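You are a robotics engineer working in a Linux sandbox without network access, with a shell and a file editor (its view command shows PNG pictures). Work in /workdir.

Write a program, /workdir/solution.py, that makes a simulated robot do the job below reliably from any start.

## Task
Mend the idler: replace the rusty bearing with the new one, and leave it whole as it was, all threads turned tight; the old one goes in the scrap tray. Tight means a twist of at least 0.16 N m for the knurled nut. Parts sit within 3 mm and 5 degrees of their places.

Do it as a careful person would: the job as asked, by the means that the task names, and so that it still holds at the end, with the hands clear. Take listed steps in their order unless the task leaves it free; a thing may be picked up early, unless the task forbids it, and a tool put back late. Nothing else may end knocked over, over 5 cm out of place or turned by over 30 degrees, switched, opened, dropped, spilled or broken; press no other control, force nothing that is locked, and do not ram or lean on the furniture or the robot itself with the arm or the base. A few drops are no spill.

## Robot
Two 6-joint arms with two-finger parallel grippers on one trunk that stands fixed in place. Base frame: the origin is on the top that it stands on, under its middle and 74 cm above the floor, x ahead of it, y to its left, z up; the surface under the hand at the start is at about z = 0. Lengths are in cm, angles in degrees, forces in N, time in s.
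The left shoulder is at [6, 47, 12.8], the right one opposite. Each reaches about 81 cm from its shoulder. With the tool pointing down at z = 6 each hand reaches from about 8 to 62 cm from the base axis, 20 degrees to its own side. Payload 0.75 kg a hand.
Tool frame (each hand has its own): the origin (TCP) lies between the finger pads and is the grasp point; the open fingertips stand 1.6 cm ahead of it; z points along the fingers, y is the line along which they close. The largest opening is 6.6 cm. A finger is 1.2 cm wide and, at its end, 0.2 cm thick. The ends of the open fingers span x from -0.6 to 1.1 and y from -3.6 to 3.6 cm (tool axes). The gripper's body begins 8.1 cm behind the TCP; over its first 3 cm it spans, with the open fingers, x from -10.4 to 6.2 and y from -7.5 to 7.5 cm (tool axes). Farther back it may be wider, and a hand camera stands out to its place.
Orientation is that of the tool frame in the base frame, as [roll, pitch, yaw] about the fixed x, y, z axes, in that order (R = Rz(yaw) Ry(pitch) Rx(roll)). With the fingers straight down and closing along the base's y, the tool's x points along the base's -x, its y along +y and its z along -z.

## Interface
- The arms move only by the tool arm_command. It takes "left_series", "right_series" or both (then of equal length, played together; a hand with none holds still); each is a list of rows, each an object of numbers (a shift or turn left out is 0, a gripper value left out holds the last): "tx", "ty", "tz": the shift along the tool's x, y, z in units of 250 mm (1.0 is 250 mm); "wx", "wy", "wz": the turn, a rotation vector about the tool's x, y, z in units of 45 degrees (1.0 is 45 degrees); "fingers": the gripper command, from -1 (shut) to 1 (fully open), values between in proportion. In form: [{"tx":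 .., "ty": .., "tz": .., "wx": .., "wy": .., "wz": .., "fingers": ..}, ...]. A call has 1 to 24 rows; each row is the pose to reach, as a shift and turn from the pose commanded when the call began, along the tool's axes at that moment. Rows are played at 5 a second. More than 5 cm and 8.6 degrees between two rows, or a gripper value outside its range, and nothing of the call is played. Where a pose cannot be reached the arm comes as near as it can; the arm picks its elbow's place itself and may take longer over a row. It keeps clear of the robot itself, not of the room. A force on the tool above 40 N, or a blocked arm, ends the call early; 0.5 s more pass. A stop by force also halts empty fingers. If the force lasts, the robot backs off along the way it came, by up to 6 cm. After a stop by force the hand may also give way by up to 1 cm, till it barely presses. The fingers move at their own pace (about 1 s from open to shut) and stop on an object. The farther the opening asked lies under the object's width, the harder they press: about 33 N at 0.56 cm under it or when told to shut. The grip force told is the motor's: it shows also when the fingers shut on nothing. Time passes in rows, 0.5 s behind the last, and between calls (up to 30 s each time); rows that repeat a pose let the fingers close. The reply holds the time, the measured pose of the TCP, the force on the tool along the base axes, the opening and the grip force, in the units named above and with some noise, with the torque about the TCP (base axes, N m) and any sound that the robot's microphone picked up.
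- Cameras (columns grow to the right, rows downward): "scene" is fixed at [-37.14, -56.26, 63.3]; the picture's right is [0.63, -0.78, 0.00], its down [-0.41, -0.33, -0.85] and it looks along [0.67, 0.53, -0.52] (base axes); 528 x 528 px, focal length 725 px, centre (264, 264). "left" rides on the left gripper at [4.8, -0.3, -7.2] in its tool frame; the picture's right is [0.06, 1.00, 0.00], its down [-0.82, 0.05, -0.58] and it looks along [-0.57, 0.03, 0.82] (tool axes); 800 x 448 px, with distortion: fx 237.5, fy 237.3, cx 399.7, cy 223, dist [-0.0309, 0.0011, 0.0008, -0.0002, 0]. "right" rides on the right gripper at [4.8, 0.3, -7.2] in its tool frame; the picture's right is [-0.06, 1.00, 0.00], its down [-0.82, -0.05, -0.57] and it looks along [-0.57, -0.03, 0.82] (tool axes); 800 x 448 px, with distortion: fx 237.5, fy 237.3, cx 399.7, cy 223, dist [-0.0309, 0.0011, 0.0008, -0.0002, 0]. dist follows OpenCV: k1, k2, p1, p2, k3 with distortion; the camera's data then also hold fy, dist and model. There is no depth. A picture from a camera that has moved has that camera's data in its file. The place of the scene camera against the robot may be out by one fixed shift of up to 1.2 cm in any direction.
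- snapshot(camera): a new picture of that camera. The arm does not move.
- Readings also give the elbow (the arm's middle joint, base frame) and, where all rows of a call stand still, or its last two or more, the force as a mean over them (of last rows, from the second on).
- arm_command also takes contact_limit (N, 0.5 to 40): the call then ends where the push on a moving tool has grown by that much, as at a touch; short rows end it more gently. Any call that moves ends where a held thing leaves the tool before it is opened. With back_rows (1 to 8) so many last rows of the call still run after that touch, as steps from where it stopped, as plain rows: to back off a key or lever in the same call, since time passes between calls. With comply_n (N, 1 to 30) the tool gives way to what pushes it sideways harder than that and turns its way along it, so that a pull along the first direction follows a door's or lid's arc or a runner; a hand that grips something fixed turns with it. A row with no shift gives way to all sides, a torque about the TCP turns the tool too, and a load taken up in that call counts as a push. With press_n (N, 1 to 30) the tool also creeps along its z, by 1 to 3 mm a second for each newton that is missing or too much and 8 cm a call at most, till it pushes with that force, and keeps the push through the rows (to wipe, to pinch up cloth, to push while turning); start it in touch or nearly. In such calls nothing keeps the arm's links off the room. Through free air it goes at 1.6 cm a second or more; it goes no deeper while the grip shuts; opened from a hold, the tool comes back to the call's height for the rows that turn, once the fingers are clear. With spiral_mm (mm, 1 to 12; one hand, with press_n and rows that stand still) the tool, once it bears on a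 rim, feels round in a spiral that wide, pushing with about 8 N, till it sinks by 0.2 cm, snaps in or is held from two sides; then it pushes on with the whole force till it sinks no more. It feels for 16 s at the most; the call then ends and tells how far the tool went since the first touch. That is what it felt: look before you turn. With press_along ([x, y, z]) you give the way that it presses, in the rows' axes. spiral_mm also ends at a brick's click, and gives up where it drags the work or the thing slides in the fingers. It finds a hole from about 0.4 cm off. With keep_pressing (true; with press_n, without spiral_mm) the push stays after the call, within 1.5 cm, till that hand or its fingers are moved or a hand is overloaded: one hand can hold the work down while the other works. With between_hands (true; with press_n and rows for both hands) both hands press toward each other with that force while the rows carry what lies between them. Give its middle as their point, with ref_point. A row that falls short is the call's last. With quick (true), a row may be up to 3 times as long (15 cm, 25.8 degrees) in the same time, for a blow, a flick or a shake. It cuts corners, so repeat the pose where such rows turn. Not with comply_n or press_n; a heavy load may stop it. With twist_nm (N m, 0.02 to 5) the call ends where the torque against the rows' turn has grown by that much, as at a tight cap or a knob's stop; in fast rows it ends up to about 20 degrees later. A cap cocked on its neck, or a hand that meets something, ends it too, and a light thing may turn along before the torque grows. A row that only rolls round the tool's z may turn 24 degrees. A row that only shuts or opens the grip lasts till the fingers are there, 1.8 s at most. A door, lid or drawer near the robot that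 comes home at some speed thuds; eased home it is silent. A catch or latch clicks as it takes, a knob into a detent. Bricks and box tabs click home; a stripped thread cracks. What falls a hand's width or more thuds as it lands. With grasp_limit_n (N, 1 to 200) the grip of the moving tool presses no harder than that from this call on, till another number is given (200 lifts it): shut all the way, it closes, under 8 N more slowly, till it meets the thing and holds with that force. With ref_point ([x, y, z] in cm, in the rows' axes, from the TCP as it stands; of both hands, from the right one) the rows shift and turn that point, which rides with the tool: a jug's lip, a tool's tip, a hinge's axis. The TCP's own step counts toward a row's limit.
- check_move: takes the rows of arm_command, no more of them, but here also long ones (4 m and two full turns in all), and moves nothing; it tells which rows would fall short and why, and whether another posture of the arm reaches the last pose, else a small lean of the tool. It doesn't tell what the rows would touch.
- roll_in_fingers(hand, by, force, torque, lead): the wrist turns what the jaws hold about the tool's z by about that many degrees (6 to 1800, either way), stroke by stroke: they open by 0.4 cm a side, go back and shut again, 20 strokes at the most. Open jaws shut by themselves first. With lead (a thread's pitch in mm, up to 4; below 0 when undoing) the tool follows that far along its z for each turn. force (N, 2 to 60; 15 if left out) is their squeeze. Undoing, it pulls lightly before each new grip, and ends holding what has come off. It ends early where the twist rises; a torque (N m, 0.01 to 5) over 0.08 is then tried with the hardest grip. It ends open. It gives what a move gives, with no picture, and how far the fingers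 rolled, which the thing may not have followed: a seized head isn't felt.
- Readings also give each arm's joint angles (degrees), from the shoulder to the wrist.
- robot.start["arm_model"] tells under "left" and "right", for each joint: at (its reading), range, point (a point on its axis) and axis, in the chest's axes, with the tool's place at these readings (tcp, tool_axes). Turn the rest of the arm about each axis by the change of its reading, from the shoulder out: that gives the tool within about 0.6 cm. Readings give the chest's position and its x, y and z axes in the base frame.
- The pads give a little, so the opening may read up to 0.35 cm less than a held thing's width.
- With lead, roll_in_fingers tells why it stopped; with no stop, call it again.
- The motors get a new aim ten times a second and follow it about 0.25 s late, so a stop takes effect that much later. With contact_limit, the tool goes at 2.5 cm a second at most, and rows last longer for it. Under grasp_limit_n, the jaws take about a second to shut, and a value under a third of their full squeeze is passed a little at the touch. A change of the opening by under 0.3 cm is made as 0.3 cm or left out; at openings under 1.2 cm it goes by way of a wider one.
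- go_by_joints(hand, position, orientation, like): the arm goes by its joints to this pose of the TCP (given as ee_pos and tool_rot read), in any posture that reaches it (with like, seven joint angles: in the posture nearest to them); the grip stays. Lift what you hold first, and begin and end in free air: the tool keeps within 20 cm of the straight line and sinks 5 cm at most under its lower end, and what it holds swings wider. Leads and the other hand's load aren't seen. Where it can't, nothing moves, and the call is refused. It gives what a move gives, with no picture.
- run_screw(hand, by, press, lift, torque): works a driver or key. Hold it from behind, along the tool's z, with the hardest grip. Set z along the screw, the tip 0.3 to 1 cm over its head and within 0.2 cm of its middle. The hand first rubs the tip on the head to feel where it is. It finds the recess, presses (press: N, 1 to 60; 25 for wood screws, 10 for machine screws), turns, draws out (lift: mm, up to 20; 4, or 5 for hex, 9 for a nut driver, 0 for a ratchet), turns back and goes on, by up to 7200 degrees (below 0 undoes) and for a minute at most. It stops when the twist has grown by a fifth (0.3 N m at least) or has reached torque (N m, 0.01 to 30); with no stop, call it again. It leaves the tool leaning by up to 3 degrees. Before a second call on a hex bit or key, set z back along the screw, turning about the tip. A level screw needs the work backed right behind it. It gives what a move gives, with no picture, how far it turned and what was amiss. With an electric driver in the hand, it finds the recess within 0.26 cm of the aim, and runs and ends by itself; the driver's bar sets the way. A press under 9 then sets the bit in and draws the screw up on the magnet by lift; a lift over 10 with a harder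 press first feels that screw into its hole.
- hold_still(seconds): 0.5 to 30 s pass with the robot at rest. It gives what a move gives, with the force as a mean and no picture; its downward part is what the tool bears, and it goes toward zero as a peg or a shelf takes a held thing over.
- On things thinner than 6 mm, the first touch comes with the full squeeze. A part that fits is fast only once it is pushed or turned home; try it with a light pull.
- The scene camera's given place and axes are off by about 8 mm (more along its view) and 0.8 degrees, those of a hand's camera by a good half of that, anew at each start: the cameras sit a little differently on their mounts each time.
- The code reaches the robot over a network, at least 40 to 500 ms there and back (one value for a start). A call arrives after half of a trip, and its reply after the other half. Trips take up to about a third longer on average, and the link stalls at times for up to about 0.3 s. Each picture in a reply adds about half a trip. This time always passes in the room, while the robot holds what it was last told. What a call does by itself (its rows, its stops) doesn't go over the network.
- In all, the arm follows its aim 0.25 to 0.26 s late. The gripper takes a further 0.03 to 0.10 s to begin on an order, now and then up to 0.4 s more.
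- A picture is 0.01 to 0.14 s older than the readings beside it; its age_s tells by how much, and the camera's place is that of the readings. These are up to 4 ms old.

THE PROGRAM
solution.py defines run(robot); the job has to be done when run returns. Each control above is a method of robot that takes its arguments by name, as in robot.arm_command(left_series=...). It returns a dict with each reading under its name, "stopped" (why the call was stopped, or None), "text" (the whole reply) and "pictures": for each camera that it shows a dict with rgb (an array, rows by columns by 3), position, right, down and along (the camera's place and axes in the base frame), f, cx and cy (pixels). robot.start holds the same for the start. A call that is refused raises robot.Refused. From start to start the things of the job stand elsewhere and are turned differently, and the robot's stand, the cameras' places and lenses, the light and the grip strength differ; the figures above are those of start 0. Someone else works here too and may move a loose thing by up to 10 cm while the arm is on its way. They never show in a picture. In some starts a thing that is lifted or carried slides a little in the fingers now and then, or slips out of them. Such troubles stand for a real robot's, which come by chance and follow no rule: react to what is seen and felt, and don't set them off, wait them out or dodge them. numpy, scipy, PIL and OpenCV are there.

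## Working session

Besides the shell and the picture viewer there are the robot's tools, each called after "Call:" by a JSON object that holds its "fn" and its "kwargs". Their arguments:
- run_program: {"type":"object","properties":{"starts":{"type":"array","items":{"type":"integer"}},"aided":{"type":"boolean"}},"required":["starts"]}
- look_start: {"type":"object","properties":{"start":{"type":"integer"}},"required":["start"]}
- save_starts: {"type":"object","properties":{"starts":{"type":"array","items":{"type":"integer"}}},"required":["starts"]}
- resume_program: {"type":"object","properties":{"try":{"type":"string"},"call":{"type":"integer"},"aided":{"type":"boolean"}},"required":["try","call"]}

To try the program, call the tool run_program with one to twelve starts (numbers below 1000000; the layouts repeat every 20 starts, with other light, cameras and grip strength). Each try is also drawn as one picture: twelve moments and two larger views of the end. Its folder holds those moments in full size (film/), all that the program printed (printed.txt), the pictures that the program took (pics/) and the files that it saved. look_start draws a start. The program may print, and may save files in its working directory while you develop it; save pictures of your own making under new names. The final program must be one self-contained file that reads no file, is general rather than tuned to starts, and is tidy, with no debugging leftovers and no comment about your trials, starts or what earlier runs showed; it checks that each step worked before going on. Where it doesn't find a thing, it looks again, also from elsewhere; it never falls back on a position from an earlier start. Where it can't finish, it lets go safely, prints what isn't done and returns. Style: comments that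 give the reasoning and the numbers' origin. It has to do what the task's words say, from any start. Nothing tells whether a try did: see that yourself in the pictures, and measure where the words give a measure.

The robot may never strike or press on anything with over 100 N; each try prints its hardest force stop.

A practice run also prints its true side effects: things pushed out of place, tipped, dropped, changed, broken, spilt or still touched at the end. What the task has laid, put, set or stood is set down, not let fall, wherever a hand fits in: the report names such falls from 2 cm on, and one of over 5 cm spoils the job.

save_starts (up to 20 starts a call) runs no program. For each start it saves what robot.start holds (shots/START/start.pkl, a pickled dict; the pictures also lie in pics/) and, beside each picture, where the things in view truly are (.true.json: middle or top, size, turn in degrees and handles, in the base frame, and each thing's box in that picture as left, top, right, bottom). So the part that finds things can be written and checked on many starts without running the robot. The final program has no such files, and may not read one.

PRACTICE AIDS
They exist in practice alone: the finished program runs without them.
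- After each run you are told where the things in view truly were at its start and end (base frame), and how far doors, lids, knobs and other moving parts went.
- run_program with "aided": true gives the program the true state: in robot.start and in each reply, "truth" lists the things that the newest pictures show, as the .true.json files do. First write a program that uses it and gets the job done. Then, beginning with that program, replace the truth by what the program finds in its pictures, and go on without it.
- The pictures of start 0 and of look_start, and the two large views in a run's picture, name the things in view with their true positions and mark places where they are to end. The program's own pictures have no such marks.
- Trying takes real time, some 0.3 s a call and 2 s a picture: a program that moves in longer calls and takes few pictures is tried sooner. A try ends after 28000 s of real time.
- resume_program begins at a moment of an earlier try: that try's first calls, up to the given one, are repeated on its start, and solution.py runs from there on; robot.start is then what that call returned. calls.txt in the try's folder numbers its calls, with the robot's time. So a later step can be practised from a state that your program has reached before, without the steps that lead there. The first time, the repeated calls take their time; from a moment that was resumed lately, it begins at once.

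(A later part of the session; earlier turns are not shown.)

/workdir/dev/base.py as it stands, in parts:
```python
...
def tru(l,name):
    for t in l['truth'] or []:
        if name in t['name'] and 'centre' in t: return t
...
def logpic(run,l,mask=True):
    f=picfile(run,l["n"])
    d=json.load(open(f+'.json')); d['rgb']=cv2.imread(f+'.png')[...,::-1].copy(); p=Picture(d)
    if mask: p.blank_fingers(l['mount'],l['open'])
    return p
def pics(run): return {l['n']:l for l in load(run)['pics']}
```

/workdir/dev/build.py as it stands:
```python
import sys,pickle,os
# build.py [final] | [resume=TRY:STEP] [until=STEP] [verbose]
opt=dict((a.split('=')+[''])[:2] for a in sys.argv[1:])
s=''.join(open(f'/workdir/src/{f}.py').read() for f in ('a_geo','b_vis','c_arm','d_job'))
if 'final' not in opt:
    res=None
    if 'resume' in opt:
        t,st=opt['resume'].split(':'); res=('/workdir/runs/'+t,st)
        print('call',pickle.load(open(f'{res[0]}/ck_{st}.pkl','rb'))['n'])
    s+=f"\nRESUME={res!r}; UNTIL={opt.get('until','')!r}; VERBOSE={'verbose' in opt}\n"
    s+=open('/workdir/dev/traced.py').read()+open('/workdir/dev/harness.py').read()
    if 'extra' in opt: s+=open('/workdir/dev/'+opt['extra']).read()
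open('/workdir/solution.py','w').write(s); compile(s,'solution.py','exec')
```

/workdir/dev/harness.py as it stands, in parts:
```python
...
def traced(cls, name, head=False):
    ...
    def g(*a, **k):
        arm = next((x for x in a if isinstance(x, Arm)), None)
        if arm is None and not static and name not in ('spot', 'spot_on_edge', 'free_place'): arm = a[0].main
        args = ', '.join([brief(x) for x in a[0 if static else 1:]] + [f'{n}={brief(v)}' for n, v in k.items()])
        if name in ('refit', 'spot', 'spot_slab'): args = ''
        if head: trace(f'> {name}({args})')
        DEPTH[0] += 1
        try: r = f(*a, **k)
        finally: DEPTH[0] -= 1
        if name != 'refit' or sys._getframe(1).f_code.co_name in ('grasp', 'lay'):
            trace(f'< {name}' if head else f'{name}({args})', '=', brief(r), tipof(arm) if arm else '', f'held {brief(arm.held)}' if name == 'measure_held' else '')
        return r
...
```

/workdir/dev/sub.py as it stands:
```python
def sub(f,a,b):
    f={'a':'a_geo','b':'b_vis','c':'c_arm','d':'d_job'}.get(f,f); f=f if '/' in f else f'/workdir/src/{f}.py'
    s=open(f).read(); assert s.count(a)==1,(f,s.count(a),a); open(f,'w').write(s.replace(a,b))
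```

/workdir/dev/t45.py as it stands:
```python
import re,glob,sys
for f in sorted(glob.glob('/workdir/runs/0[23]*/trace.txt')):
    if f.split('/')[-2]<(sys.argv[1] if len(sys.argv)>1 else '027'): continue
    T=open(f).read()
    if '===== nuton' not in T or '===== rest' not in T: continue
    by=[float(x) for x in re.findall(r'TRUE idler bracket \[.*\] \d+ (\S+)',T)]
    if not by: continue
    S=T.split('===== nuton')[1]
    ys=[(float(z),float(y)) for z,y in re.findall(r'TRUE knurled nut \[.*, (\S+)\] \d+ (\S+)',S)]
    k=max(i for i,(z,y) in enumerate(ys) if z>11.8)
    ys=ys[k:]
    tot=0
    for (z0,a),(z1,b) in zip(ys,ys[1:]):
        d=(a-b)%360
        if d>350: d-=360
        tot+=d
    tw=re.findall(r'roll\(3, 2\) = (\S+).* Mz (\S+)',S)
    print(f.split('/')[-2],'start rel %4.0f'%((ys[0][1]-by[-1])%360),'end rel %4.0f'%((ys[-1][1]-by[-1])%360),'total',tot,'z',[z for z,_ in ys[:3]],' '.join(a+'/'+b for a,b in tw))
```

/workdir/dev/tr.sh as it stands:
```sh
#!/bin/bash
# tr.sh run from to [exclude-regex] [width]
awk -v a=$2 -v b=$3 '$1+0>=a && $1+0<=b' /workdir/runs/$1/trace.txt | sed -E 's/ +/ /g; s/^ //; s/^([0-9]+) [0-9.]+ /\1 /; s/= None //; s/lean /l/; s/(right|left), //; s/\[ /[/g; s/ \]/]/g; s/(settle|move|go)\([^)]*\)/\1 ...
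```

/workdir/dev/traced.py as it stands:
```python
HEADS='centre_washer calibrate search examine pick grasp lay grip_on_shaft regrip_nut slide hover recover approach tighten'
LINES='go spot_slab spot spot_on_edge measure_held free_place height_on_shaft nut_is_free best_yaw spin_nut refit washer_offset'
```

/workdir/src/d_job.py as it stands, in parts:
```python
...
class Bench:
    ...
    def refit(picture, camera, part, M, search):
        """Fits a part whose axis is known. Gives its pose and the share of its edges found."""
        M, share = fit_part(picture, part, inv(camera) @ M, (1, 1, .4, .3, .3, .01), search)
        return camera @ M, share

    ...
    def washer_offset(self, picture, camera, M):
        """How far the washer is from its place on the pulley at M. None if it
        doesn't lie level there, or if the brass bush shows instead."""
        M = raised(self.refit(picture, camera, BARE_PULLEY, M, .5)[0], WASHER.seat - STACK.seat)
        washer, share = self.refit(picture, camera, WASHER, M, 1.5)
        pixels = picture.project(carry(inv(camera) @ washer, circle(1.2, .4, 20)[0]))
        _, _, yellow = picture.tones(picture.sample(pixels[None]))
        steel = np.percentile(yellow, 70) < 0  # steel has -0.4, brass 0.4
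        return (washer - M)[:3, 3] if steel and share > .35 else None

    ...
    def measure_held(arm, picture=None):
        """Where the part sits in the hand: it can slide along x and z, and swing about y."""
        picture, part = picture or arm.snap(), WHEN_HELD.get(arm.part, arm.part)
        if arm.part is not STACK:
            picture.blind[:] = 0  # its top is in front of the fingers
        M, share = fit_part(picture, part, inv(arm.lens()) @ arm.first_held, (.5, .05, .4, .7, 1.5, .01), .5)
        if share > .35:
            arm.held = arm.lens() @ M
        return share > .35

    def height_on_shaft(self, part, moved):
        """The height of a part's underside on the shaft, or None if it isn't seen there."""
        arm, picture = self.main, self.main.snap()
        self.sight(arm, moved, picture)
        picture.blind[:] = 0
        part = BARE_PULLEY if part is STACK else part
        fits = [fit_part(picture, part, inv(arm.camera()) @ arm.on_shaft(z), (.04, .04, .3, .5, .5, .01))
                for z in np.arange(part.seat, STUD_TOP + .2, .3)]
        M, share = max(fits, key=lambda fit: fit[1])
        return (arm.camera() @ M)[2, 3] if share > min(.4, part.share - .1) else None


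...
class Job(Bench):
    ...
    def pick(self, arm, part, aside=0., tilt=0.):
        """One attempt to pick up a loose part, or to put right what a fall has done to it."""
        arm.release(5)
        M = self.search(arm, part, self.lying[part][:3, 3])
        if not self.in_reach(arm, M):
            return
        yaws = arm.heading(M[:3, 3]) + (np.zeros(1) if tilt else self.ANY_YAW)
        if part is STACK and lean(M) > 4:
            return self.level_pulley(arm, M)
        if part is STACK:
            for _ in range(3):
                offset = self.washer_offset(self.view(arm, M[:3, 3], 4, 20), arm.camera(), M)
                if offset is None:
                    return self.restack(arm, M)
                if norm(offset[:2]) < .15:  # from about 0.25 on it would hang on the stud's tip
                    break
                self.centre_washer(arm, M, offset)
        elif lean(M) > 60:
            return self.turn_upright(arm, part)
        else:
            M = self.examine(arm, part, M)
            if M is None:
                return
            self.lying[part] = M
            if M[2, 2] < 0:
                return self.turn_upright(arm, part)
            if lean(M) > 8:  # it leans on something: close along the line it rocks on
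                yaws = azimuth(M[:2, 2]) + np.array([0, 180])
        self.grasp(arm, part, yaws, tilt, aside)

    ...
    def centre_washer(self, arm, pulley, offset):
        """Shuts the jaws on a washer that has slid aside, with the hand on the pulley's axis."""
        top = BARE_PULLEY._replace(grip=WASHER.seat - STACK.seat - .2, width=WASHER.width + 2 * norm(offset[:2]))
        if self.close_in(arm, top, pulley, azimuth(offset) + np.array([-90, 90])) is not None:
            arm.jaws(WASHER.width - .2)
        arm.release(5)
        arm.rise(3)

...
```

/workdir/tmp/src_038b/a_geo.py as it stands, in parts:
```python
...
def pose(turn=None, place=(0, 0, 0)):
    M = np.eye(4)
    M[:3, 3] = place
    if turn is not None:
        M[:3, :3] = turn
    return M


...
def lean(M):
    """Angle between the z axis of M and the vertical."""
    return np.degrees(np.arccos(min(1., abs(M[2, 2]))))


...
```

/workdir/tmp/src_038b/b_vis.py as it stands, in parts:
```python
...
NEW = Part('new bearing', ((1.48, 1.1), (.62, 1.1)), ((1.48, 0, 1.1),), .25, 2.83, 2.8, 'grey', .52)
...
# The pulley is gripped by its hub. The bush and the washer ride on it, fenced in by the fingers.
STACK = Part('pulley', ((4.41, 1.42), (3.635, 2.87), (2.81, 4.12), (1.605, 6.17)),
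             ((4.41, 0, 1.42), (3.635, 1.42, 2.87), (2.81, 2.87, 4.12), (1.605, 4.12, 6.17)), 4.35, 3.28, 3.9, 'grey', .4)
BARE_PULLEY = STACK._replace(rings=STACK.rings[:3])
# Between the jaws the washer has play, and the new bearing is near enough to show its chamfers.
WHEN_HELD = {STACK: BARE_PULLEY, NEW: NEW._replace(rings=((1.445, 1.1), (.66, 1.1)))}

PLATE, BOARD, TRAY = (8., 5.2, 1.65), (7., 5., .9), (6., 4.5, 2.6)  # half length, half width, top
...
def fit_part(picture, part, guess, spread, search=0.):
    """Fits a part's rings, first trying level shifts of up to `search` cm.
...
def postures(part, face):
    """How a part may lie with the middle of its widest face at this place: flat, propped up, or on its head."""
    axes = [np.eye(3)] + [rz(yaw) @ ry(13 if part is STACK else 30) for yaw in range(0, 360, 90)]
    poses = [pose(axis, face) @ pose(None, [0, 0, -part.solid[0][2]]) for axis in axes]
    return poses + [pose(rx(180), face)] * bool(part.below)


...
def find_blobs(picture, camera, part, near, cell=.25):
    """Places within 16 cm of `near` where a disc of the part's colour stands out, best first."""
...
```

```bash
cd /workdir && sed -i "s/in ('grasp', 'lay')/in ('close_in', 'lay')/" dev/harness.py && python3 dev/build.py resume=038_start124:stackon until=stackon
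```

```text
call 478
```

Call:
{"fn": "resume_program", "kwargs": {"try": "038_start124", "call": 478, "aided": true}}

```text
start 124: the program ran to its end; ended at 1018 s after 108 calls; force stops 0; side effects: none; picture: runs/039_start124/film.png
truly, at the start (base frame, cm): idler bracket middle [22.0, 5.2, 5.5], turned -102.0 degrees; new bearing middle [37.7, 40.6, 1.5], turned 142.0 degrees; step pulley middle [22.0, 5.2, 6.4], turned -102.0 degrees; flanged bush middle [22.0, 5.2, 8.4], turned -102.0 degrees; end washer middle [22.0, 5.2, 9.9], turned -102.0 degrees; knurled nut middle [22.0, 5.2, 10.9], turned -102.0 degrees; scrap top [41.9, -18.9, 0.4], turned -61.0 degrees; pulley leaflet middle [57.7, 8.7, 13.3], turned -86.0 degrees; spares board middle [36.6, 34.6, 0.8], turned -70.0 degrees; scrap tray middle [41.9, -18.9, 1.3], turned -61.0 degrees
truly, at the end (base frame, cm): idler bracket middle [22.0, 5.2, 5.5], turned -102.0 degrees; step pulley middle [22.0, 5.2, 6.4], turned -49.0 degrees; end washer middle [22.0, 5.1, 9.9], turned -139.0 degrees; knurled nut middle [17.4, 21.6, 0.8], turned -100.0 degrees; rusty bearing middle [41.9, -18.8, 1.0], turned -152.0 degrees; scrap top [41.9, -18.9, 0.4], turned -61.0 degrees; scrap tray middle [41.9, -18.9, 1.3], turned -61.0 degrees; pulley leaflet middle [57.7, 8.7, 13.3], turned -86.0 degrees; spares board middle [36.6, 34.6, 0.8], turned -70.0 degrees
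stackon@478 DONE 586 1016.9 left wall 370 cpu 3
```

```bash
cd /workdir && dev/tr.sh 039_start124 478 590 "sighted True|refit" 170 | grep -vE "settle|move|bush|measure_held" | head -70; python3 dev/build.py resume=038_start133:stackon until=stackon
```

```text
478 ===== stackon
480 go tip [15.94 12.04 14.96] l0.2 q5 -0 open 4.98 Mz 0.01 
481 TRUE idler bracket [22.0, 5.2, 5.5] 0 -102.0
481 TRUE new bearing [21.9, 5.2, 3.4] 0 0
481 TRUE step pulley [38.6, 16.1, 2.5] 0 0
481 TRUE end washer [38.5, 15.9, 6.0] 0 0
481 TRUE knurled nut [17.4, 21.6, 0.8] 0 -100.0
481 TRUE rusty bearing [41.9, -18.8, 1.0] 0 0
481 TRUE scrap tray [41.9, -18.9, 1.3] 0 0
481 TRUE spares board [36.6, 34.6, 0.8] 0 0
481 spot() = [38.07 15.12 0.01]/2.6 
481 < search = [38.07 15.12 0.01]/2.6 tip [15.94 12.04 14.96] l0.2 q5 -0 open 4.98 Mz 0.01 
482 go tip [17.38 10.68 10.79] l0.4 q5 -1 open 4.98 Mz 0.03 
483 washer_offset(pic, [35.28 17.94 19.87]/35.0, [38.07 15.12 0.01]/2.6) = [-0.2 -0.25 -0.23] tip [17.38 10.68 10.79] l0.4 q5 -1 open 4.98 Mz 0.03 
485 go tip [16.59 10.46 10.51] l0.2 q5 -7 open 5.27 Mz -0.05 
493 < centre_washer tip [16.7 10.52 8.54] l0.1 q5 -8 open 5.02 Mz 0.03 
494 go tip [17.36 10.69 11.01] l0.4 q5 -0 open 5.02 Mz 0.02 
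495 TRUE end washer [38.5, 16.0, 6.0] 0 0
495 washer_offset(pic, [35.24 17.99 20.07]/35.2, [38.07 15.12 0.01]/2.6) = [-0.12 -0.14 -0.21] tip [17.36 10.69 11.01] l0.4 q5 -0 open 5.02 Mz 0.02 
497 go tip [16.53 10.37 10.59] l0.1 q5 -5 open 5.02 Mz 0.02 
505 < centre_washer tip [16.64 10.39 8.42] l0.3 q5 -6 open 5.02 Mz -0.04 
506 go tip [17.31 10.72 10.98] l0.2 q5 -1 open 5.02 Mz 0.00 
507 washer_offset(pic, [35.15 17.95 20.05]/35.1, [38.07 15.12 0.01]/2.6) = [-0.14 -0.17 -0.24] tip [17.31 10.72 10.98] l0.2 q5 -1 open 5.02 Mz 0.00 
509 go tip [16.51 10.34 10.5] l0.3 q5 -7 open 5.02 Mz 0.02 
526 < centre_washer tip [16.73 10.48 8.57] l0.8 q5 -8 open 5.02 Mz -0.04 
528 go tip [16.39 10.68 9.35] l0.4 q5 -1 open 5.02 Mz 0.00 
529 TRUE end washer [38.6, 16.1, 6.0] 0 0
534 grip(pulley, [38. 15.08 -0.09]/1.2, 200) = True tip [16.55 10.81 4.15] l0.2 q5 -1 open 3.36 Mz -0.01 part [16.76 10.59 -0.09]/0.3 
536 TRUE step pulley [38.6, 16.1, 4.3] 0 0
536 TRUE end washer [38.6, 16.1, 7.8] 0 0
536 < grasp = True tip [16.51 10.79 5.93] l0.3 q5 -1 open 3.36 Mz -0.04 part [16.74 10.61 1.73]/0.5 
536 < pick tip [16.51 10.79 5.93] l0.3 q5 -1 open 3.36 Mz -0.04 part [16.74 10.61 1.73]/0.5 
539 go tip [-0.23 0.1 16.42] l0.4 q5 -32 open 3.36 Mz -0.06 part [0.05 -0.08 12.23]/0.3 
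540 TRUE step pulley [22.1, 5.1, 14.7] 0 0
540 TRUE end washer [22.0, 5.1, 18.2] 0 0
540 < approach = pic tip [-0.25 0.09 16.39] l0.4 q5 -32 open 3.36 Mz -0.06 part [0.03 -0.1 12.2]/0.3 
542 TRUE step pulley [22.2, 5.1, 14.0] 0 0
542 TRUE end washer [22.2, 5.1, 17.4] 0 0
548 TRUE step pulley [22.0, 5.2, 13.8] 1 0
548 TRUE end washer [22.0, 5.2, 17.3] 1 0
548 < hover tip [-0.3 0.24 15.47] l1.0 q5 -32 open 3.36 Mz 0.04 part [-0.07 0.02 11.26]/0.6 
550 TRUE step pulley [22.2, 5.2, 12.7] 0 0
550 TRUE end washer [22.1, 5.1, 16.2] 0 0
555 TRUE step pulley [22.1, 5.2, 12.7] 0 0
555 TRUE end washer [22.0, 5.1, 16.1] 0 0
555 < hover tip [-0.23 0.18 14.32] l0.5 q5 -32 open 3.36 Mz 0.01 part [0.05 -0.01 10.11]/0.3 
561 lower([20.99 4.69 13.41]/0.5) = False tip [-0.24 0.15 13.43] l0.6 q5 -32 open 3.36 Mz 0.02 part [0.03 -0.04 9.22]/0.2 
563 TRUE step pulley [22.0, 5.2, 11.4] 0 0
563 TRUE end washer [22.0, 5.1, 14.8] 0 0
565 TRUE step pulley [22.0, 5.2, 11.2] 0 0
565 TRUE end washer [22.0, 5.1, 14.7] 0 0
567 TRUE step pulley [22.0, 5.2, 11.1] 0 0
567 TRUE end washer [22.0, 5.1, 14.5] 0 0
569 TRUE step pulley [22.0, 5.2, 10.9] 1 0
569 TRUE end washer [22.0, 5.2, 14.3] 0 0
569 < slide = 8.31 tip [-0.28 0.23 12.52] l0.7 q5 -32 open 3.36 Mz 0.08 part [-0.01 0.03 8.31]/0.3 
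571 TRUE step pulley [22.0, 5.1, 10.6] 0 0
571 TRUE end washer [22.0, 5.1, 14.1] 0 0
573 TRUE step pulley [22.0, 5.2, 9.9] 0 0
573 TRUE end washer [22.0, 5.1, 13.3] 0 0
575 TRUE step pulley [22.0, 5.2, 8.4] 1 0
575 TRUE end washer [22.0, 5.1, 11.9] 0 0
577 TRUE step pulley [22.0, 5.2, 6.8] 1 0
577 TRUE end washer [22.0, 5.1, 10.2] 1 0
579 TRUE new bearing [22.0, 5.2, 3.4] 0 0
579 TRUE step pulley [22.0, 5.2, 6.4] 0 0
579 TRUE end washer [22.0, 5.1, 9.9] 0 0
581 < slide = 3.86 tip [-0.21 0.2 8.07] l1.0 q5 -32 open 3.36 Mz 0.08 part [0.06 -0.02 3.86]/0.5 
585 height_on_shaft(pulley, 0.10) = 3.87 tip [-0.31 0.23 13.02] l0.9 q5 -32 open 4.45 Mz -0.03 
586 washer_offset(pic, [17.26 7.18 22.05]/35.8, [21.23 4.41 3.9]/0.0) = [0.02 -0.08 -0.15] tip [-0.31 0.23 13.02] l0.9 q5 -32 open 4.45 Mz -0.03 
call 360
```

Call:
{"fn": "resume_program", "kwargs": {"try": "038_start133", "call": 360, "aided": true}}

```text
start 133: the program ran to its end; ended at 758 s after 54 calls; force stops 0; side effects: none; picture: runs/040_start133/film.png
truly, at the start (base frame, cm): idler bracket middle [14.5, 0.5, 5.5], turned -76.0 degrees; new bearing middle [36.7, 40.4, 1.5], turned 136.0 degrees; step pulley middle [14.5, 0.5, 6.4], turned -76.0 degrees; flanged bush middle [14.5, 0.5, 8.4], turned -76.0 degrees; end washer middle [14.5, 0.5, 9.9], turned -76.0 degrees; knurled nut middle [14.5, 0.5, 10.9], turned -76.0 degrees; scrap top [39.0, -12.8, 0.4], turned -101.0 degrees; pulley leaflet middle [55.2, 22.5, 13.3], turned -88.0 degrees; scrap tray middle [39.0, -12.8, 1.3], turned -101.0 degrees; spares board middle [33.2, 39.0, 0.8], turned -57.0 degrees
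truly, at the end (base frame, cm): idler bracket middle [14.5, 0.6, 5.5], turned -76.0 degrees; step pulley middle [14.5, 0.5, 6.4], turned -141.0 degrees; flanged bush middle [14.5, 0.5, 8.4], turned -141.0 degrees; end washer middle [14.5, 0.6, 9.9], turned -141.0 degrees; knurled nut middle [4.4, 14.0, 0.8], turned -60.0 degrees; rusty bearing middle [39.0, -12.9, 1.0], turned -127.0 degrees; scrap top [39.0, -12.8, 0.4], turned -101.0 degrees; scrap tray middle [39.0, -12.8, 1.3], turned -101.0 degrees
stackon@360 DONE 414 756.6 left wall 235 cpu 3
```

```bash
cd /workdir && sed -n '/def spot(/,/def spot_on_edge/p' src/d_job.py; cat > dev/t52.py <<'E'
exec(open('/workdir/dev/base.py').read())
import os
from multiprocessing import Pool
def one(run):
    try: P=pics(run)
    except Exception: return ''
    o=[]; fp=[]
    for n,l in P.items():
        t=tru(l,'step pulley'); br=tru(l,'idler')
        f=l['fn']
        if l['part']=='pulley': continue
        if t and t['centre'][2]<3.5 and ('search' in f or 'grasp' in f or f.startswith('lay')):
            c=np.array(t['centre']); 
            if norm(l['tool'][:2,3]-c[:2])>(14 if 'search' in f else 2.5): continue
            p=logpic(run,l); cam=l['cam']; r=[]
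            for part in STACK,BARE_PULLEY:
                fits=[]
                for place in find_blobs(p,cam,STACK,c)+[c*[1,1,0]-[.6,.6,0]]:
                    if 'search' in f: fs=[fit_part(p,part,inv(cam)@g,(1,1,.5,15,15,.01),.6) for g in postures(STACK,place+[0,0,1.42])]
                    else: fs=[fit_part(p,part,inv(cam)@pose(None,place*[1,1,0]),(1,1,.4,.3,.3,.01),1.5)]
                    for M,s in fs:
                        if norm((cam@M)[:2,3]-c[:2])<2.5: fits.append((s,lean(cam@M)))
                        elif part is BARE_PULLEY: fp.append(s)
                r.append(max(fits+[(0,0)]))
            o.append(f"{n}{'s' if 'search' in f else f[0]}:{r[0][0]*100:.0f}/{r[1][0]*100:.0f}"+(f"({r[1][1]:.1f})" if 'search' in f else ''))
    return f"{run} {' '.join(o)} fp {max(fp+[0]):.2f}"
with Pool(8) as p:
    for s in p.imap(one,[r for r in sorted(os.listdir('runs')) if r[:3] in sys.argv[1:]]): print(s)
E
OMP_NUM_THREADS=1 python3 dev/t52.py 038 031
```

```text
    def spot(self, picture, camera, part, near):
        """The pose of a part that lies near a place, or None."""
        top, fits = part.solid[0][2], []
        others = [M[:3, 3] for other, M in self.lying.items() if part not in (other, STACK)]
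        for place in find_blobs(picture, camera, part, near):
            if self.leaflet[self.cell(place)] < -2 or any(norm(place - other) < 2 for other in others):
                continue
            for guess in postures(part, place + [0, 0, top]):
                M, share = fit_part(picture, part, inv(camera) @ guess, (1, 1, .5, 15, 15, .01), .6)
                if -1.4 < upper_face(part, camera @ M)[2] - top < 2.2 and lean(camera @ M) < 50:
                    fits.append((share - lean(camera @ M) / 500, camera @ M))
        return best(fits, part.share)

    def spot_on_edge(self, views, part):
031_start105 173l:59/59 365s:52/52(0.1) 370g:52/53 372g:59/60 376g:57/69 fp 0.00
031_start110 185l:66/60 398s:61/56(0.2) 403g:66/61 405g:71/66 410g:70/70 fp 0.24
031_start114 157l:56/57 322s:54/53(0.3) 327g:55/55 329g:57/56 333g:63/66 fp 0.08
031_start118 183l:54/48 378s:54/50(0.5) 383g:53/49 385g:55/50 393g:67/67 fp 0.31
031_start122 181l:62/57 349s:57/51(0.9) 354g:62/59 357g:62/54 368g:64/60 fp 0.27
031_start123 153s:48/59(0.3) 158s:52/61(0.4) 163g:45/53 165g:43/53 169g:48/63 187l:58/70 370s:53/57(0.2) 375g:57/69 378g:58/70 382g:54/72 fp 0.37
031_start125 204l:64/64 371s:62/58(0.0) 376g:60/57 380g:68/67 383g:67/70 fp 0.00
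031_start126 168l:58/57 341s:60/58(0.3) 346g:57/54 348g:58/57 350g:64/68 fp 0.00
031_start128 157l:57/52 311s:63/58(0.2) 316g:57/52 319g:55/53 330g:63/64 fp 0.31
031_start129 159l:66/64 334s:66/63(0.9) 339g:61/60 342g:63/63 344g:65/70 fp 0.18
031_start131 178l:57/61 336s:59/62(0.1) 341g:60/63 343g:58/66 345g:55/67 fp 0.24
031_start135 169l:50/50 355s:52/56(0.2) 360g:48/51 362g:49/53 364g:64/72 fp 0.34
038_start120 155l:66/60 322s:55/50(0.2) 327g:64/60 329g:59/56 335g:63/60 fp 0.00
038_start121 178l:58/56 347s:58/55(0.0) 352g:55/53 354g:62/60 359g:68/69 fp 0.00
038_start124 162s:38/47(0.5) 164s:34/45(0.7) 166s:43/51(0.4) 169s:35/42(0.8) 171s:53/66(0.5) 191s:41/56(0.5) 247l:49/48 250s:56/53(0.5) 255g:51/50 257g:53/57 260g:50/55 272s:46/55(0.5) 277s:42/55(0.5) 282g:44/54 284g:48/58 289s:46/55(0.6) 294g:44/53 296g:45/55 298g:40/54 316l:48/58 481s:48/55(0.6) 486g:45/54 488g:48/60 493s:46/54(0.6) 498g:46/55 500g:50/61 502g:42/57 fp 0.27
038_start127 164l:69/65 375s:70/63(0.1) 380g:69/64 382g:64/59 389g:71/69 fp 0.27
038_start130 168l:61/56 374s:62/60(0.1) 379g:64/59 381g:63/58 383g:66/61 fp 0.32
038_start132 171l:51/52 334s:55/53(0.1) 339g:54/56 341g:50/53 344g:56/68 fp 0.31
038_start133 173l:57/50 363s:49/48(0.3) 368g:55/54 370g:53/50 380g:65/62 fp 0.00
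038_start134 182l:65/60 338s:63/58(0.5) 343g:60/57 345g:66/62 348g:68/67 fp 0.08
038_start136 164l:60/55 255s:75/75(0.9) 281s:75/75(0.6) 284s:79/79(0.6) 350s:59/61(0.5) 355g:63/60 358g:64/64 363g:63/63 fp 0.24
038_start137 170l:56/57 364s:56/54(0.2) 369g:60/59 371g:64/64 373g:69/72 fp 0.36
038_start145 186l:68/65 394s:63/63(0.2) 399g:65/61 401g:69/70 403g:73/71 fp 0.00
038_start165 192l:61/68 360s:56/59(0.4) 365g:62/68 367g:58/63 369g:63/69 fp 0.33
```

```bash
cd /workdir && python3 - <<'E'
exec(open('/workdir/dev/sub.py').read())
sub('b','''((4.41, 1.42), (3.635, 2.87), (2.81, 4.12), (1.605, 6.17)),''','''((4.41, 1.42), (3.635, 2.87), (2.81, 4.12)),''')
sub('b','''BARE_PULLEY = STACK._replace(rings=STACK.rings[:3])
# Between the jaws the washer has play, and the new bearing is near enough to show its chamfers.
WHEN_HELD = {STACK: BARE_PULLEY, NEW: NEW._replace(rings=((1.445, 1.1), (.66, 1.1)))}
''','''NEW_HELD = NEW._replace(rings=((1.445, 1.1), (.66, 1.1)))  # between the jaws it is near enough to show its chamfers
''')
sub('d','''WHEN_HELD.get(arm.part, arm.part)
        if arm.part is not STACK:''','''NEW_HELD if arm.part is NEW else arm.part
        if part is not STACK:''')
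sub('d','''        part = BARE_PULLEY if part is STACK else part
''','')
sub('d','self.refit(picture, camera, BARE_PULLEY, M, .5)','self.refit(picture, camera, STACK, M, .5)')
sub('d','top = BARE_PULLEY._replace','top = STACK._replace')
sub('d','''            for _ in range(3):
                offset = self.washer''','''            M = self.lying[part] = pose(None, M[:3, 3])
            for _ in range(3):
                offset = self.washer''')
E
grep -n "BARE_PULLEY\|WHEN_HELD" src/*.py; python3 dev/build.py
```

```text
(no output)
```

Call:
{"fn": "run_program", "kwargs": {"starts": [185,153,124,133,138,139,140,142,151,155,147,149], "aided": true}}

```text
start 185: the program ran to its end; ended at 917 s after 554 calls; force stops 1, the hardest at 40 N; side effects: none; picture: runs/041_start185/film.png
truly, at the start (base frame, cm): idler bracket middle [41.0, 4.7, 5.5], turned -57.0 degrees; new bearing middle [38.3, 35.3, 1.5], turned -165.0 degrees; step pulley middle [41.0, 4.7, 6.4], turned -57.0 degrees; flanged bush middle [41.0, 4.7, 8.4], turned -57.0 degrees; end washer middle [41.0, 4.7, 9.9], turned -57.0 degrees; knurled nut middle [41.0, 4.7, 10.9], turned -57.0 degrees; scrap top [42.2, -27.1, 0.4], turned -122.0 degrees; spares board middle [38.6, 37.6, 0.8], turned -123.0 degrees; scrap tray middle [42.2, -27.1, 1.3], turned -122.0 degrees; pulley leaflet middle [62.3, 1.2, 13.3], turned -87.0 degrees
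truly, at the end (base frame, cm): idler bracket middle [40.9, 4.8, 5.5], turned -57.0 degrees; step pulley middle [40.9, 4.7, 6.4], turned -57.0 degrees; flanged bush middle [40.9, 4.7, 8.4], turned -57.0 degrees; end washer middle [40.9, 4.8, 9.9], turned -57.0 degrees; knurled nut middle [40.9, 4.8, 10.9], turned 111.0 degrees; rusty bearing middle [42.1, -27.3, 1.0], turned -171.0 degrees; scrap top [42.2, -27.1, 0.4], turned -122.0 degrees; spares board middle [38.6, 37.6, 0.8], turned -123.0 degrees; scrap tray middle [42.2, -27.1, 1.3], turned -122.0 degrees
survey@0 nutoff@33 stackoff@128 scrap@189 [263: the rusty bearing slipped out of the right hand] newon@305 stackon@383 nuton@446 rest@553 DONE 554 917.1 left wall 2119 cpu 14

start 153: the program ran to its end; ended at 884 s after 503 calls; force stops 0; side effects: none; picture: runs/041_start153/film.png
truly, at the start (base frame, cm): idler bracket middle [14.5, 0.5, 5.5], turned -76.0 degrees; new bearing middle [36.7, 40.4, 1.5], turned 136.0 degrees; step pulley middle [14.5, 0.5, 6.4], turned -76.0 degrees; flanged bush middle [14.5, 0.5, 8.4], turned -76.0 degrees; end washer middle [14.5, 0.5, 9.9], turned -76.0 degrees; knurled nut middle [14.5, 0.5, 10.9], turned -76.0 degrees; scrap top [39.0, -12.8, 0.4], turned -101.0 degrees; pulley leaflet middle [55.2, 22.5, 13.3], turned -88.0 degrees; scrap tray middle [39.0, -12.8, 1.3], turned -101.0 degrees; spares board middle [33.2, 39.0, 0.8], turned -57.0 degrees
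truly, at the end (base frame, cm): idler bracket middle [14.4, 0.7, 5.5], turned -78.0 degrees; step pulley middle [14.4, 0.6, 6.4], turned -77.0 degrees; end washer middle [14.3, 0.7, 9.9], turned -77.0 degrees; knurled nut middle [14.4, 0.7, 10.9], turned 78.0 degrees; rusty bearing middle [39.3, -12.8, 1.0], turned -128.0 degrees; scrap top [39.0, -12.8, 0.4], turned -101.0 degrees; spares board middle [33.2, 39.0, 0.8], turned -57.0 degrees; pulley leaflet middle [55.2, 22.5, 13.3], turned -88.0 degrees; scrap tray middle [39.0, -12.8, 1.3], turned -101.0 degrees
survey@0 nutoff@32 stackoff@117 scrap@169 newon@257 stackon@329 nuton@387 rest@500 DONE 503 883.5 left wall 2050 cpu 13

start 124: the program ran to its end; ended at 924 s after 501 calls; force stops 0; side effects: none; picture: runs/041_start124/film.png
truly, at the start (base frame, cm): idler bracket middle [22.0, 5.2, 5.5], turned -102.0 degrees; new bearing middle [37.7, 40.6, 1.5], turned 142.0 degrees; step pulley middle [22.0, 5.2, 6.4], turned -102.0 degrees; flanged bush middle [22.0, 5.2, 8.4], turned -102.0 degrees; end washer middle [22.0, 5.2, 9.9], turned -102.0 degrees; knurled nut middle [22.0, 5.2, 10.9], turned -102.0 degrees; scrap top [41.9, -18.9, 0.4], turned -61.0 degrees; pulley leaflet middle [57.7, 8.7, 13.3], turned -86.0 degrees; spares board middle [36.6, 34.6, 0.8], turned -70.0 degrees; scrap tray middle [41.9, -18.9, 1.3], turned -61.0 degrees
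truly, at the end (base frame, cm): idler bracket middle [22.0, 5.2, 5.5], turned -101.0 degrees; step pulley middle [22.1, 5.2, 6.4], turned -108.0 degrees; end washer middle [22.1, 5.2, 9.9], turned -108.0 degrees; knurled nut middle [22.0, 5.2, 10.9], turned 62.0 degrees; rusty bearing middle [41.9, -18.9, 1.0], turned -152.0 degrees; scrap top [41.9, -18.9, 0.4], turned -60.0 degrees; spares board middle [36.6, 34.6, 0.8], turned -70.0 degrees; scrap tray middle [41.9, -18.9, 1.3], turned -60.0 degrees; pulley leaflet middle [57.7, 8.7, 13.3], turned -86.0 degrees
survey@0 nutoff@32 stackoff@121 scrap@178 newon@271 stackon@343 nuton@404 rest@499 DONE 501 923.5 left wall 2132 cpu 12

start 133: the program ran to its end; ended at 962 s after 520 calls; force stops 0; side effects: none; picture: runs/041_start133/film.png
truly, at the start (base frame, cm): idler bracket middle [14.5, 0.5, 5.5], turned -76.0 degrees; new bearing middle [36.7, 40.4, 1.5], turned 136.0 degrees; step pulley middle [14.5, 0.5, 6.4], turned -76.0 degrees; flanged bush middle [14.5, 0.5, 8.4], turned -76.0 degrees; end washer middle [14.5, 0.5, 9.9], turned -76.0 degrees; knurled nut middle [14.5, 0.5, 10.9], turned -76.0 degrees; scrap top [39.0, -12.8, 0.4], turned -101.0 degrees; pulley leaflet middle [55.2, 22.5, 13.3], turned -88.0 degrees; scrap tray middle [39.0, -12.8, 1.3], turned -101.0 degrees; spares board middle [33.2, 39.0, 0.8], turned -57.0 degrees
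truly, at the end (base frame, cm): idler bracket middle [14.5, 0.5, 5.5], turned -76.0 degrees; step pulley middle [14.6, 0.5, 6.4], turned -71.0 degrees; flanged bush middle [14.6, 0.6, 8.4], turned -71.0 degrees; end washer middle [14.5, 0.5, 9.9], turned -73.0 degrees; knurled nut middle [14.5, 0.5, 10.9], turned 93.0 degrees; rusty bearing middle [39.3, -12.9, 1.0], turned -127.0 degrees; scrap top [39.0, -12.8, 0.4], turned -101.0 degrees; spares board middle [33.2, 39.0, 0.8], turned -57.0 degrees; pulley leaflet middle [55.2, 22.5, 13.3], turned -88.0 degrees; scrap tray middle [39.0, -12.8, 1.3], turned -101.0 degrees
survey@0 nutoff@32 stackoff@123 scrap@176 newon@265 stackon@343 nuton@412 rest@517 DONE 520 961.8 left wall 2151 cpu 13

start 138: the program ran to its end; ended at 960 s after 587 calls; force stops 0; side effects: none; picture: runs/041_start138/film.png
truly, at the start (base frame, cm): idler bracket middle [24.7, -1.2, 5.5], turned -115.0 degrees; new bearing middle [25.1, 44.0, 1.3], turned 8.0 degrees; step pulley middle [24.7, -1.2, 6.4], turned -115.0 degrees; flanged bush middle [24.7, -1.2, 8.4], turned -115.0 degrees; end washer middle [24.7, -1.2, 9.9], turned -115.0 degrees; knurled nut middle [24.7, -1.2, 10.9], turned -115.0 degrees; scrap top [31.2, -24.5, 0.4], turned -75.0 degrees; pulley leaflet middle [49.3, 0.0, 13.3], turned -86.0 degrees; scrap tray middle [31.2, -24.5, 1.3], turned -75.0 degrees; spares board middle [28.6, 37.5, 0.8], turned -69.0 degrees
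truly, at the end (base frame, cm): idler bracket middle [24.7, -1.3, 5.5], turned -116.0 degrees; new bearing middle [24.7, -1.3, 3.4], turned -37.0 degrees; step pulley middle [24.7, -1.3, 6.4], turned -122.0 degrees; flanged bush middle [24.7, -1.3, 8.4], turned -122.0 degrees; end washer middle [24.7, -1.3, 9.9], turned -122.0 degrees; knurled nut middle [24.7, -1.3, 10.9], turned 46.0 degrees; rusty bearing middle [31.1, -24.2, 1.0], turned -152.0 degrees; scrap top [31.2, -24.5, 0.4], turned -75.0 degrees; spares board middle [28.6, 37.5, 0.8], turned -69.0 degrees; scrap tray middle [31.2, -24.5, 1.3], turned -75.0 degrees; pulley leaflet middle [49.3, 0.0, 13.3], turned -86.0 degrees
survey@0 nutoff@32 stackoff@136 [165: the pulley slipped out of the right hand] scrap@234 newon@290 stackon@395 nuton@475 rest@584 DONE 587 959.9 right wall 2124 cpu 14

start 139: the program ran to its end; ended at 1054 s after 548 calls; force stops 0; side effects: none; picture: runs/041_start139/film.png
truly, at the start (base frame, cm): idler bracket middle [32.6, 11.2, 5.5], turned -132.0 degrees; new bearing middle [33.8, 39.5, 1.5], turned -139.0 degrees; step pulley middle [32.6, 11.2, 6.4], turned -132.0 degrees; flanged bush middle [32.6, 11.2, 8.4], turned -132.0 degrees; end washer middle [32.6, 11.2, 9.9], turned -132.0 degrees; knurled nut middle [32.6, 11.2, 10.9], turned -132.0 degrees; scrap top [34.6, -28.9, 0.4], turned -61.0 degrees; pulley leaflet middle [54.4, 9.7, 13.3], turned -90.0 degrees; scrap tray middle [34.6, -28.9, 1.3], turned -61.0 degrees; spares board middle [31.9, 36.9, 0.8], turned -104.0 degrees
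truly, at the end (base frame, cm): idler bracket middle [32.6, 11.2, 5.5], turned -132.0 degrees; step pulley middle [32.6, 11.3, 6.4], turned -131.0 degrees; end washer middle [32.6, 11.2, 9.9], turned -132.0 degrees; knurled nut middle [32.6, 11.2, 10.9], turned 0.0 degrees; rusty bearing middle [34.8, -28.6, 1.0], turned 172.0 degrees; scrap top [34.6, -28.9, 0.4], turned -61.0 degrees; spares board middle [31.9, 36.9, 0.8], turned -104.0 degrees; scrap tray middle [34.6, -28.9, 1.3], turned -61.0 degrees; pulley leaflet middle [54.4, 9.7, 13.3], turned -90.0 degrees
survey@0 nutoff@33 stackoff@142 scrap@200 newon@301 stackon@373 nuton@434 rest@547 DONE 548 1053.8 left wall 2408 cpu 13

start 140: the program ran to its end; ended at 991 s after 530 calls; force stops 0; side effects: none; picture: runs/041_start140/film.png
truly, at the start (base frame, cm): idler bracket middle [22.5, -7.5, 5.5], turned -139.0 degrees; new bearing middle [33.2, 19.4, 1.1], turned -25.0 degrees; step pulley middle [22.5, -7.5, 6.4], turned -139.0 degrees; flanged bush middle [22.5, -7.5, 8.4], turned -139.0 degrees; end washer middle [22.5, -7.5, 9.9], turned -139.0 degrees; knurled nut middle [22.5, -7.5, 10.9], turned -139.0 degrees; scrap top [28.3, -32.3, 0.4], turned -126.0 degrees; scrap tray middle [28.3, -32.3, 1.3], turned -126.0 degrees; spares board middle [28.1, 24.3, 0.8], turned -98.0 degrees; pulley leaflet middle [48.4, -5.3, 13.3], turned -92.0 degrees
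truly, at the end (base frame, cm): idler bracket middle [22.5, -7.5, 5.5], turned -139.0 degrees; new bearing middle [22.5, -7.6, 3.4], turned 33.0 degrees; step pulley middle [22.5, -7.5, 6.4], turned -145.0 degrees; flanged bush middle [22.5, -7.5, 8.4], turned -145.0 degrees; end washer middle [22.5, -7.5, 9.9], turned -141.0 degrees; knurled nut middle [22.5, -7.5, 10.9], turned -10.0 degrees; rusty bearing middle [28.8, -32.1, 1.0], turned 125.0 degrees; scrap top [28.3, -32.3, 0.4], turned -126.0 degrees; scrap tray middle [28.3, -32.3, 1.3], turned -126.0 degrees; spares board middle [28.1, 24.3, 0.8], turned -98.0 degrees; pulley leaflet middle [48.4, -5.3, 13.3], turned -92.0 degrees
survey@0 nutoff@32 stackoff@141 scrap@192 newon@245 stackon@374 nuton@426 rest@528 DONE 530 991.0 right wall 2202 cpu 14

start 142: the program ran to its end; ended at 927 s after 533 calls; force stops 0; side effects: none; picture: runs/041_start142/film.png
truly, at the start (base frame, cm): idler bracket middle [19.1, -6.1, 5.5], turned -112.0 degrees; new bearing middle [27.9, 32.7, 1.5], turned 116.0 degrees; step pulley middle [19.1, -6.1, 6.4], turned -112.0 degrees; flanged bush middle [19.1, -6.1, 8.4], turned -112.0 degrees; end washer middle [19.1, -6.1, 9.9], turned -112.0 degrees; knurled nut middle [19.1, -6.1, 10.9], turned -112.0 degrees; scrap top [23.8, -25.4, 0.4], turned -63.0 degrees; spares board middle [27.3, 38.4, 0.8], turned -67.0 degrees; scrap tray middle [23.8, -25.4, 1.3], turned -63.0 degrees; pulley leaflet middle [45.4, 4.1, 13.3], turned -94.0 degrees
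truly, at the end (base frame, cm): idler bracket middle [19.2, -6.5, 5.5], turned -114.0 degrees; new bearing middle [19.2, -6.4, 3.4], turned 144.0 degrees; step pulley middle [19.1, -6.4, 6.4], turned -114.0 degrees; flanged bush middle [19.1, -6.4, 8.4], turned -114.0 degrees; end washer middle [19.1, -6.4, 9.9], turned -113.0 degrees; knurled nut middle [19.2, -6.5, 10.9], turned 61.0 degrees; rusty bearing middle [24.4, -25.5, 1.0], turned -146.0 degrees; scrap top [24.1, -25.8, 0.4], turned -63.0 degrees; spares board middle [27.3, 38.4, 0.8], turned -67.0 degrees; scrap tray middle [24.1, -25.8, 1.3], turned -63.0 degrees; pulley leaflet middle [45.4, 4.1, 13.3], turned -94.0 degrees
survey@0 nutoff@32 stackoff@131 scrap@185 newon@233 stackon@335 nuton@417 rest@531 DONE 533 927.3 right wall 2113 cpu 13

start 151: the program ran to its end; ended at 923 s after 566 calls; force stops 0; side effects: none; picture: runs/041_start151/film.png
truly, at the start (base frame, cm): idler bracket middle [23.7, 5.9, 5.5], turned -80.0 degrees; new bearing middle [36.2, 37.6, 1.5], turned 79.0 degrees; step pulley middle [23.7, 5.9, 6.4], turned -80.0 degrees; flanged bush middle [23.7, 5.9, 8.4], turned -80.0 degrees; end washer middle [23.7, 5.9, 9.9], turned -80.0 degrees; knurled nut middle [23.7, 5.9, 10.9], turned -80.0 degrees; scrap top [37.9, -28.4, 0.4], turned -99.0 degrees; pulley leaflet middle [54.4, 17.0, 13.3], turned -89.0 degrees; scrap tray middle [37.9, -28.4, 1.3], turned -99.0 degrees; spares board middle [33.9, 34.7, 0.8], turned -88.0 degrees
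truly, at the end (base frame, cm): idler bracket middle [23.7, 5.9, 5.5], turned -80.0 degrees; step pulley middle [23.8, 5.9, 6.4], turned -82.0 degrees; end washer middle [23.7, 6.0, 9.9], turned -81.0 degrees; knurled nut middle [23.7, 5.9, 10.9], turned 70.0 degrees; rusty bearing middle [38.1, -28.2, 1.0], turned -178.0 degrees; scrap top [37.9, -28.4, 0.4], turned -99.0 degrees; spares board middle [33.9, 34.7, 0.8], turned -88.0 degrees; scrap tray middle [37.9, -28.4, 1.3], turned -99.0 degrees; pulley leaflet middle [54.4, 17.0, 13.3], turned -89.0 degrees
survey@0 nutoff@32 stackoff@138 scrap@194 newon@285 stackon@382 nuton@443 rest@564 DONE 566 923.1 left wall 2214 cpu 13

start 155: the program ran to its end; ended at 1061 s after 501 calls; force stops 0; side effects: none; picture: runs/041_start155/film.png
truly, at the start (base frame, cm): idler bracket middle [14.6, 2.6, 5.5], turned -87.0 degrees; new bearing middle [21.3, 28.9, 1.5], turned -85.0 degrees; step pulley middle [14.6, 2.6, 6.4], turned -87.0 degrees; flanged bush middle [14.6, 2.6, 8.4], turned -87.0 degrees; end washer middle [14.6, 2.6, 9.9], turned -87.0 degrees; knurled nut middle [14.6, 2.6, 10.9], turned -87.0 degrees; scrap top [22.7, -19.7, 0.4], turned -85.0 degrees; pulley leaflet middle [39.7, 12.6, 13.3], turned -94.0 degrees; scrap tray middle [22.7, -19.7, 1.3], turned -85.0 degrees; spares board middle [21.5, 35.7, 0.8], turned -128.0 degrees
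truly, at the end (base frame, cm): idler bracket middle [14.6, 2.7, 5.5], turned -87.0 degrees; step pulley middle [14.6, 2.6, 6.4], turned -89.0 degrees; flanged bush middle [14.6, 2.6, 8.4], turned -89.0 degrees; end washer middle [14.6, 2.7, 9.9], turned -88.0 degrees; knurled nut middle [14.6, 2.7, 10.9], turned 82.0 degrees; rusty bearing middle [22.9, -19.7, 1.0], turned 130.0 degrees; scrap top [22.7, -19.7, 0.4], turned -85.0 degrees; spares board middle [21.5, 35.7, 0.8], turned -128.0 degrees; pulley leaflet middle [39.7, 12.6, 13.3], turned -94.0 degrees; scrap tray middle [22.7, -19.7, 1.3], turned -85.0 degrees
survey@0 nutoff@32 stackoff@123 scrap@169 newon@259 stackon@330 nuton@394 rest@499 DONE 501 1060.5 left wall 2394 cpu 13

start 147: the program ran to its end; ended at 1069 s after 522 calls; force stops 0; side effects: none; picture: runs/041_start147/film.png
truly, at the start (base frame, cm): idler bracket middle [5.5, 20.3, 5.5], turned -63.0 degrees; new bearing middle [26.2, 31.4, 1.1], turned 180.0 degrees; step pulley middle [5.5, 20.3, 6.4], turned -63.0 degrees; end washer middle [5.5, 20.3, 9.9], turned -63.0 degrees; knurled nut middle [5.5, 20.3, 10.9], turned -63.0 degrees; scrap top [25.5, -21.4, 0.4], turned -65.0 degrees; spares board middle [24.5, 39.2, 0.8], turned -69.0 degrees; scrap tray middle [25.5, -21.4, 1.3], turned -65.0 degrees
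truly, at the end (base frame, cm): idler bracket middle [5.5, 20.4, 5.5], turned -64.0 degrees; step pulley middle [5.6, 20.4, 6.4], turned -59.0 degrees; end washer middle [5.5, 20.4, 9.9], turned -61.0 degrees; knurled nut middle [5.5, 20.4, 10.9], turned 105.0 degrees; rusty bearing middle [25.6, -21.6, 1.0], turned -13.0 degrees; scrap top [25.5, -21.4, 0.4], turned -65.0 degrees; spares board middle [24.5, 39.2, 0.8], turned -69.0 degrees; scrap tray middle [25.5, -21.4, 1.3], turned -65.0 degrees; pulley leaflet middle [46.7, 4.0, 13.3], turned -88.0 degrees
survey@0 nutoff@32 stackoff@117 scrap@164 newon@259 stackon@362 nuton@426 rest@520 DONE 522 1068.7 left wall 2370 cpu 14

start 149: the program ran to its end; ended at 931 s after 536 calls; force stops 0; side effects: none; picture: runs/041_start149/film.png
truly, at the start (base frame, cm): idler bracket middle [27.1, 15.8, 5.5], turned -76.0 degrees; new bearing middle [26.1, 34.3, 1.1], turned 41.0 degrees; step pulley middle [27.1, 15.8, 6.4], turned -76.0 degrees; flanged bush middle [27.1, 15.8, 8.4], turned -76.0 degrees; end washer middle [27.1, 15.8, 9.9], turned -76.0 degrees; knurled nut middle [27.1, 15.8, 10.9], turned -76.0 degrees; scrap top [25.8, -20.1, 0.4], turned -112.0 degrees; pulley leaflet middle [47.0, 11.0, 13.3], turned -93.0 degrees; scrap tray middle [25.8, -20.1, 1.3], turned -112.0 degrees; spares board middle [28.0, 42.4, 0.8], turned -87.0 degrees
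truly, at the end (base frame, cm): idler bracket middle [27.1, 15.8, 5.5], turned -76.0 degrees; step pulley middle [27.1, 15.7, 6.4], turned -79.0 degrees; flanged bush middle [27.1, 15.8, 8.4], turned -79.0 degrees; end washer middle [27.1, 15.7, 9.9], turned -78.0 degrees; knurled nut middle [27.1, 15.8, 10.9], turned 44.0 degrees; rusty bearing middle [26.0, -19.8, 1.0], turned 160.0 degrees; scrap top [25.8, -20.1, 0.4], turned -112.0 degrees; spares board middle [28.0, 42.4, 0.8], turned -87.0 degrees; pulley leaflet middle [47.0, 11.0, 13.3], turned -93.0 degrees; scrap tray middle [25.8, -20.1, 1.3], turned -112.0 degrees
survey@0 nutoff@33 stackoff@135 scrap@183 newon@268 stackon@375 nuton@434 rest@535 DONE 536 930.5 left wall 2119 cpu 14
```

```bash
cd /workdir; python3 dev/t45.py 041; grep -c "sighted False" runs/041*/trace.txt | grep -v ":0"; grep -E "STOPPED|SOUND|DETOUR|HIGHWAY|centre_washer\(|grasp = False|grip.*= False|examine = None" runs/041*/trace.txt | grep -v "torque grew" | sed -E 's/ +/ /g; s/runs.041_start//; s/.trace.txt//' | cut -c1-190
```

```text
runs/041_start142/trace.txt:1
runs/041_start185/trace.txt:3
138: 165 283.9 STOPPED stopped in row 6 (right hand): the held thing left the tool; the commanded pose is now the measured one F [2.6, 5.9, 2.5]
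140: 295 562.5 < examine = None tip [-8.76 8.62 4.75] lean 10.3 q5 -53 open 5.04 Mz 0.08 
185: 97 191.2 STOPPED stopped in row 2 (left hand): the force on the tool passed its limit at 40 N (the readings are from after the stop); the commanded pose is now the measured one F [0.3, 
185: 263 448.2 STOPPED stopped in row 6 (right hand): the held thing left the tool; the commanded pose is now the measured one F [4.8, 12.9, 2.7]
```

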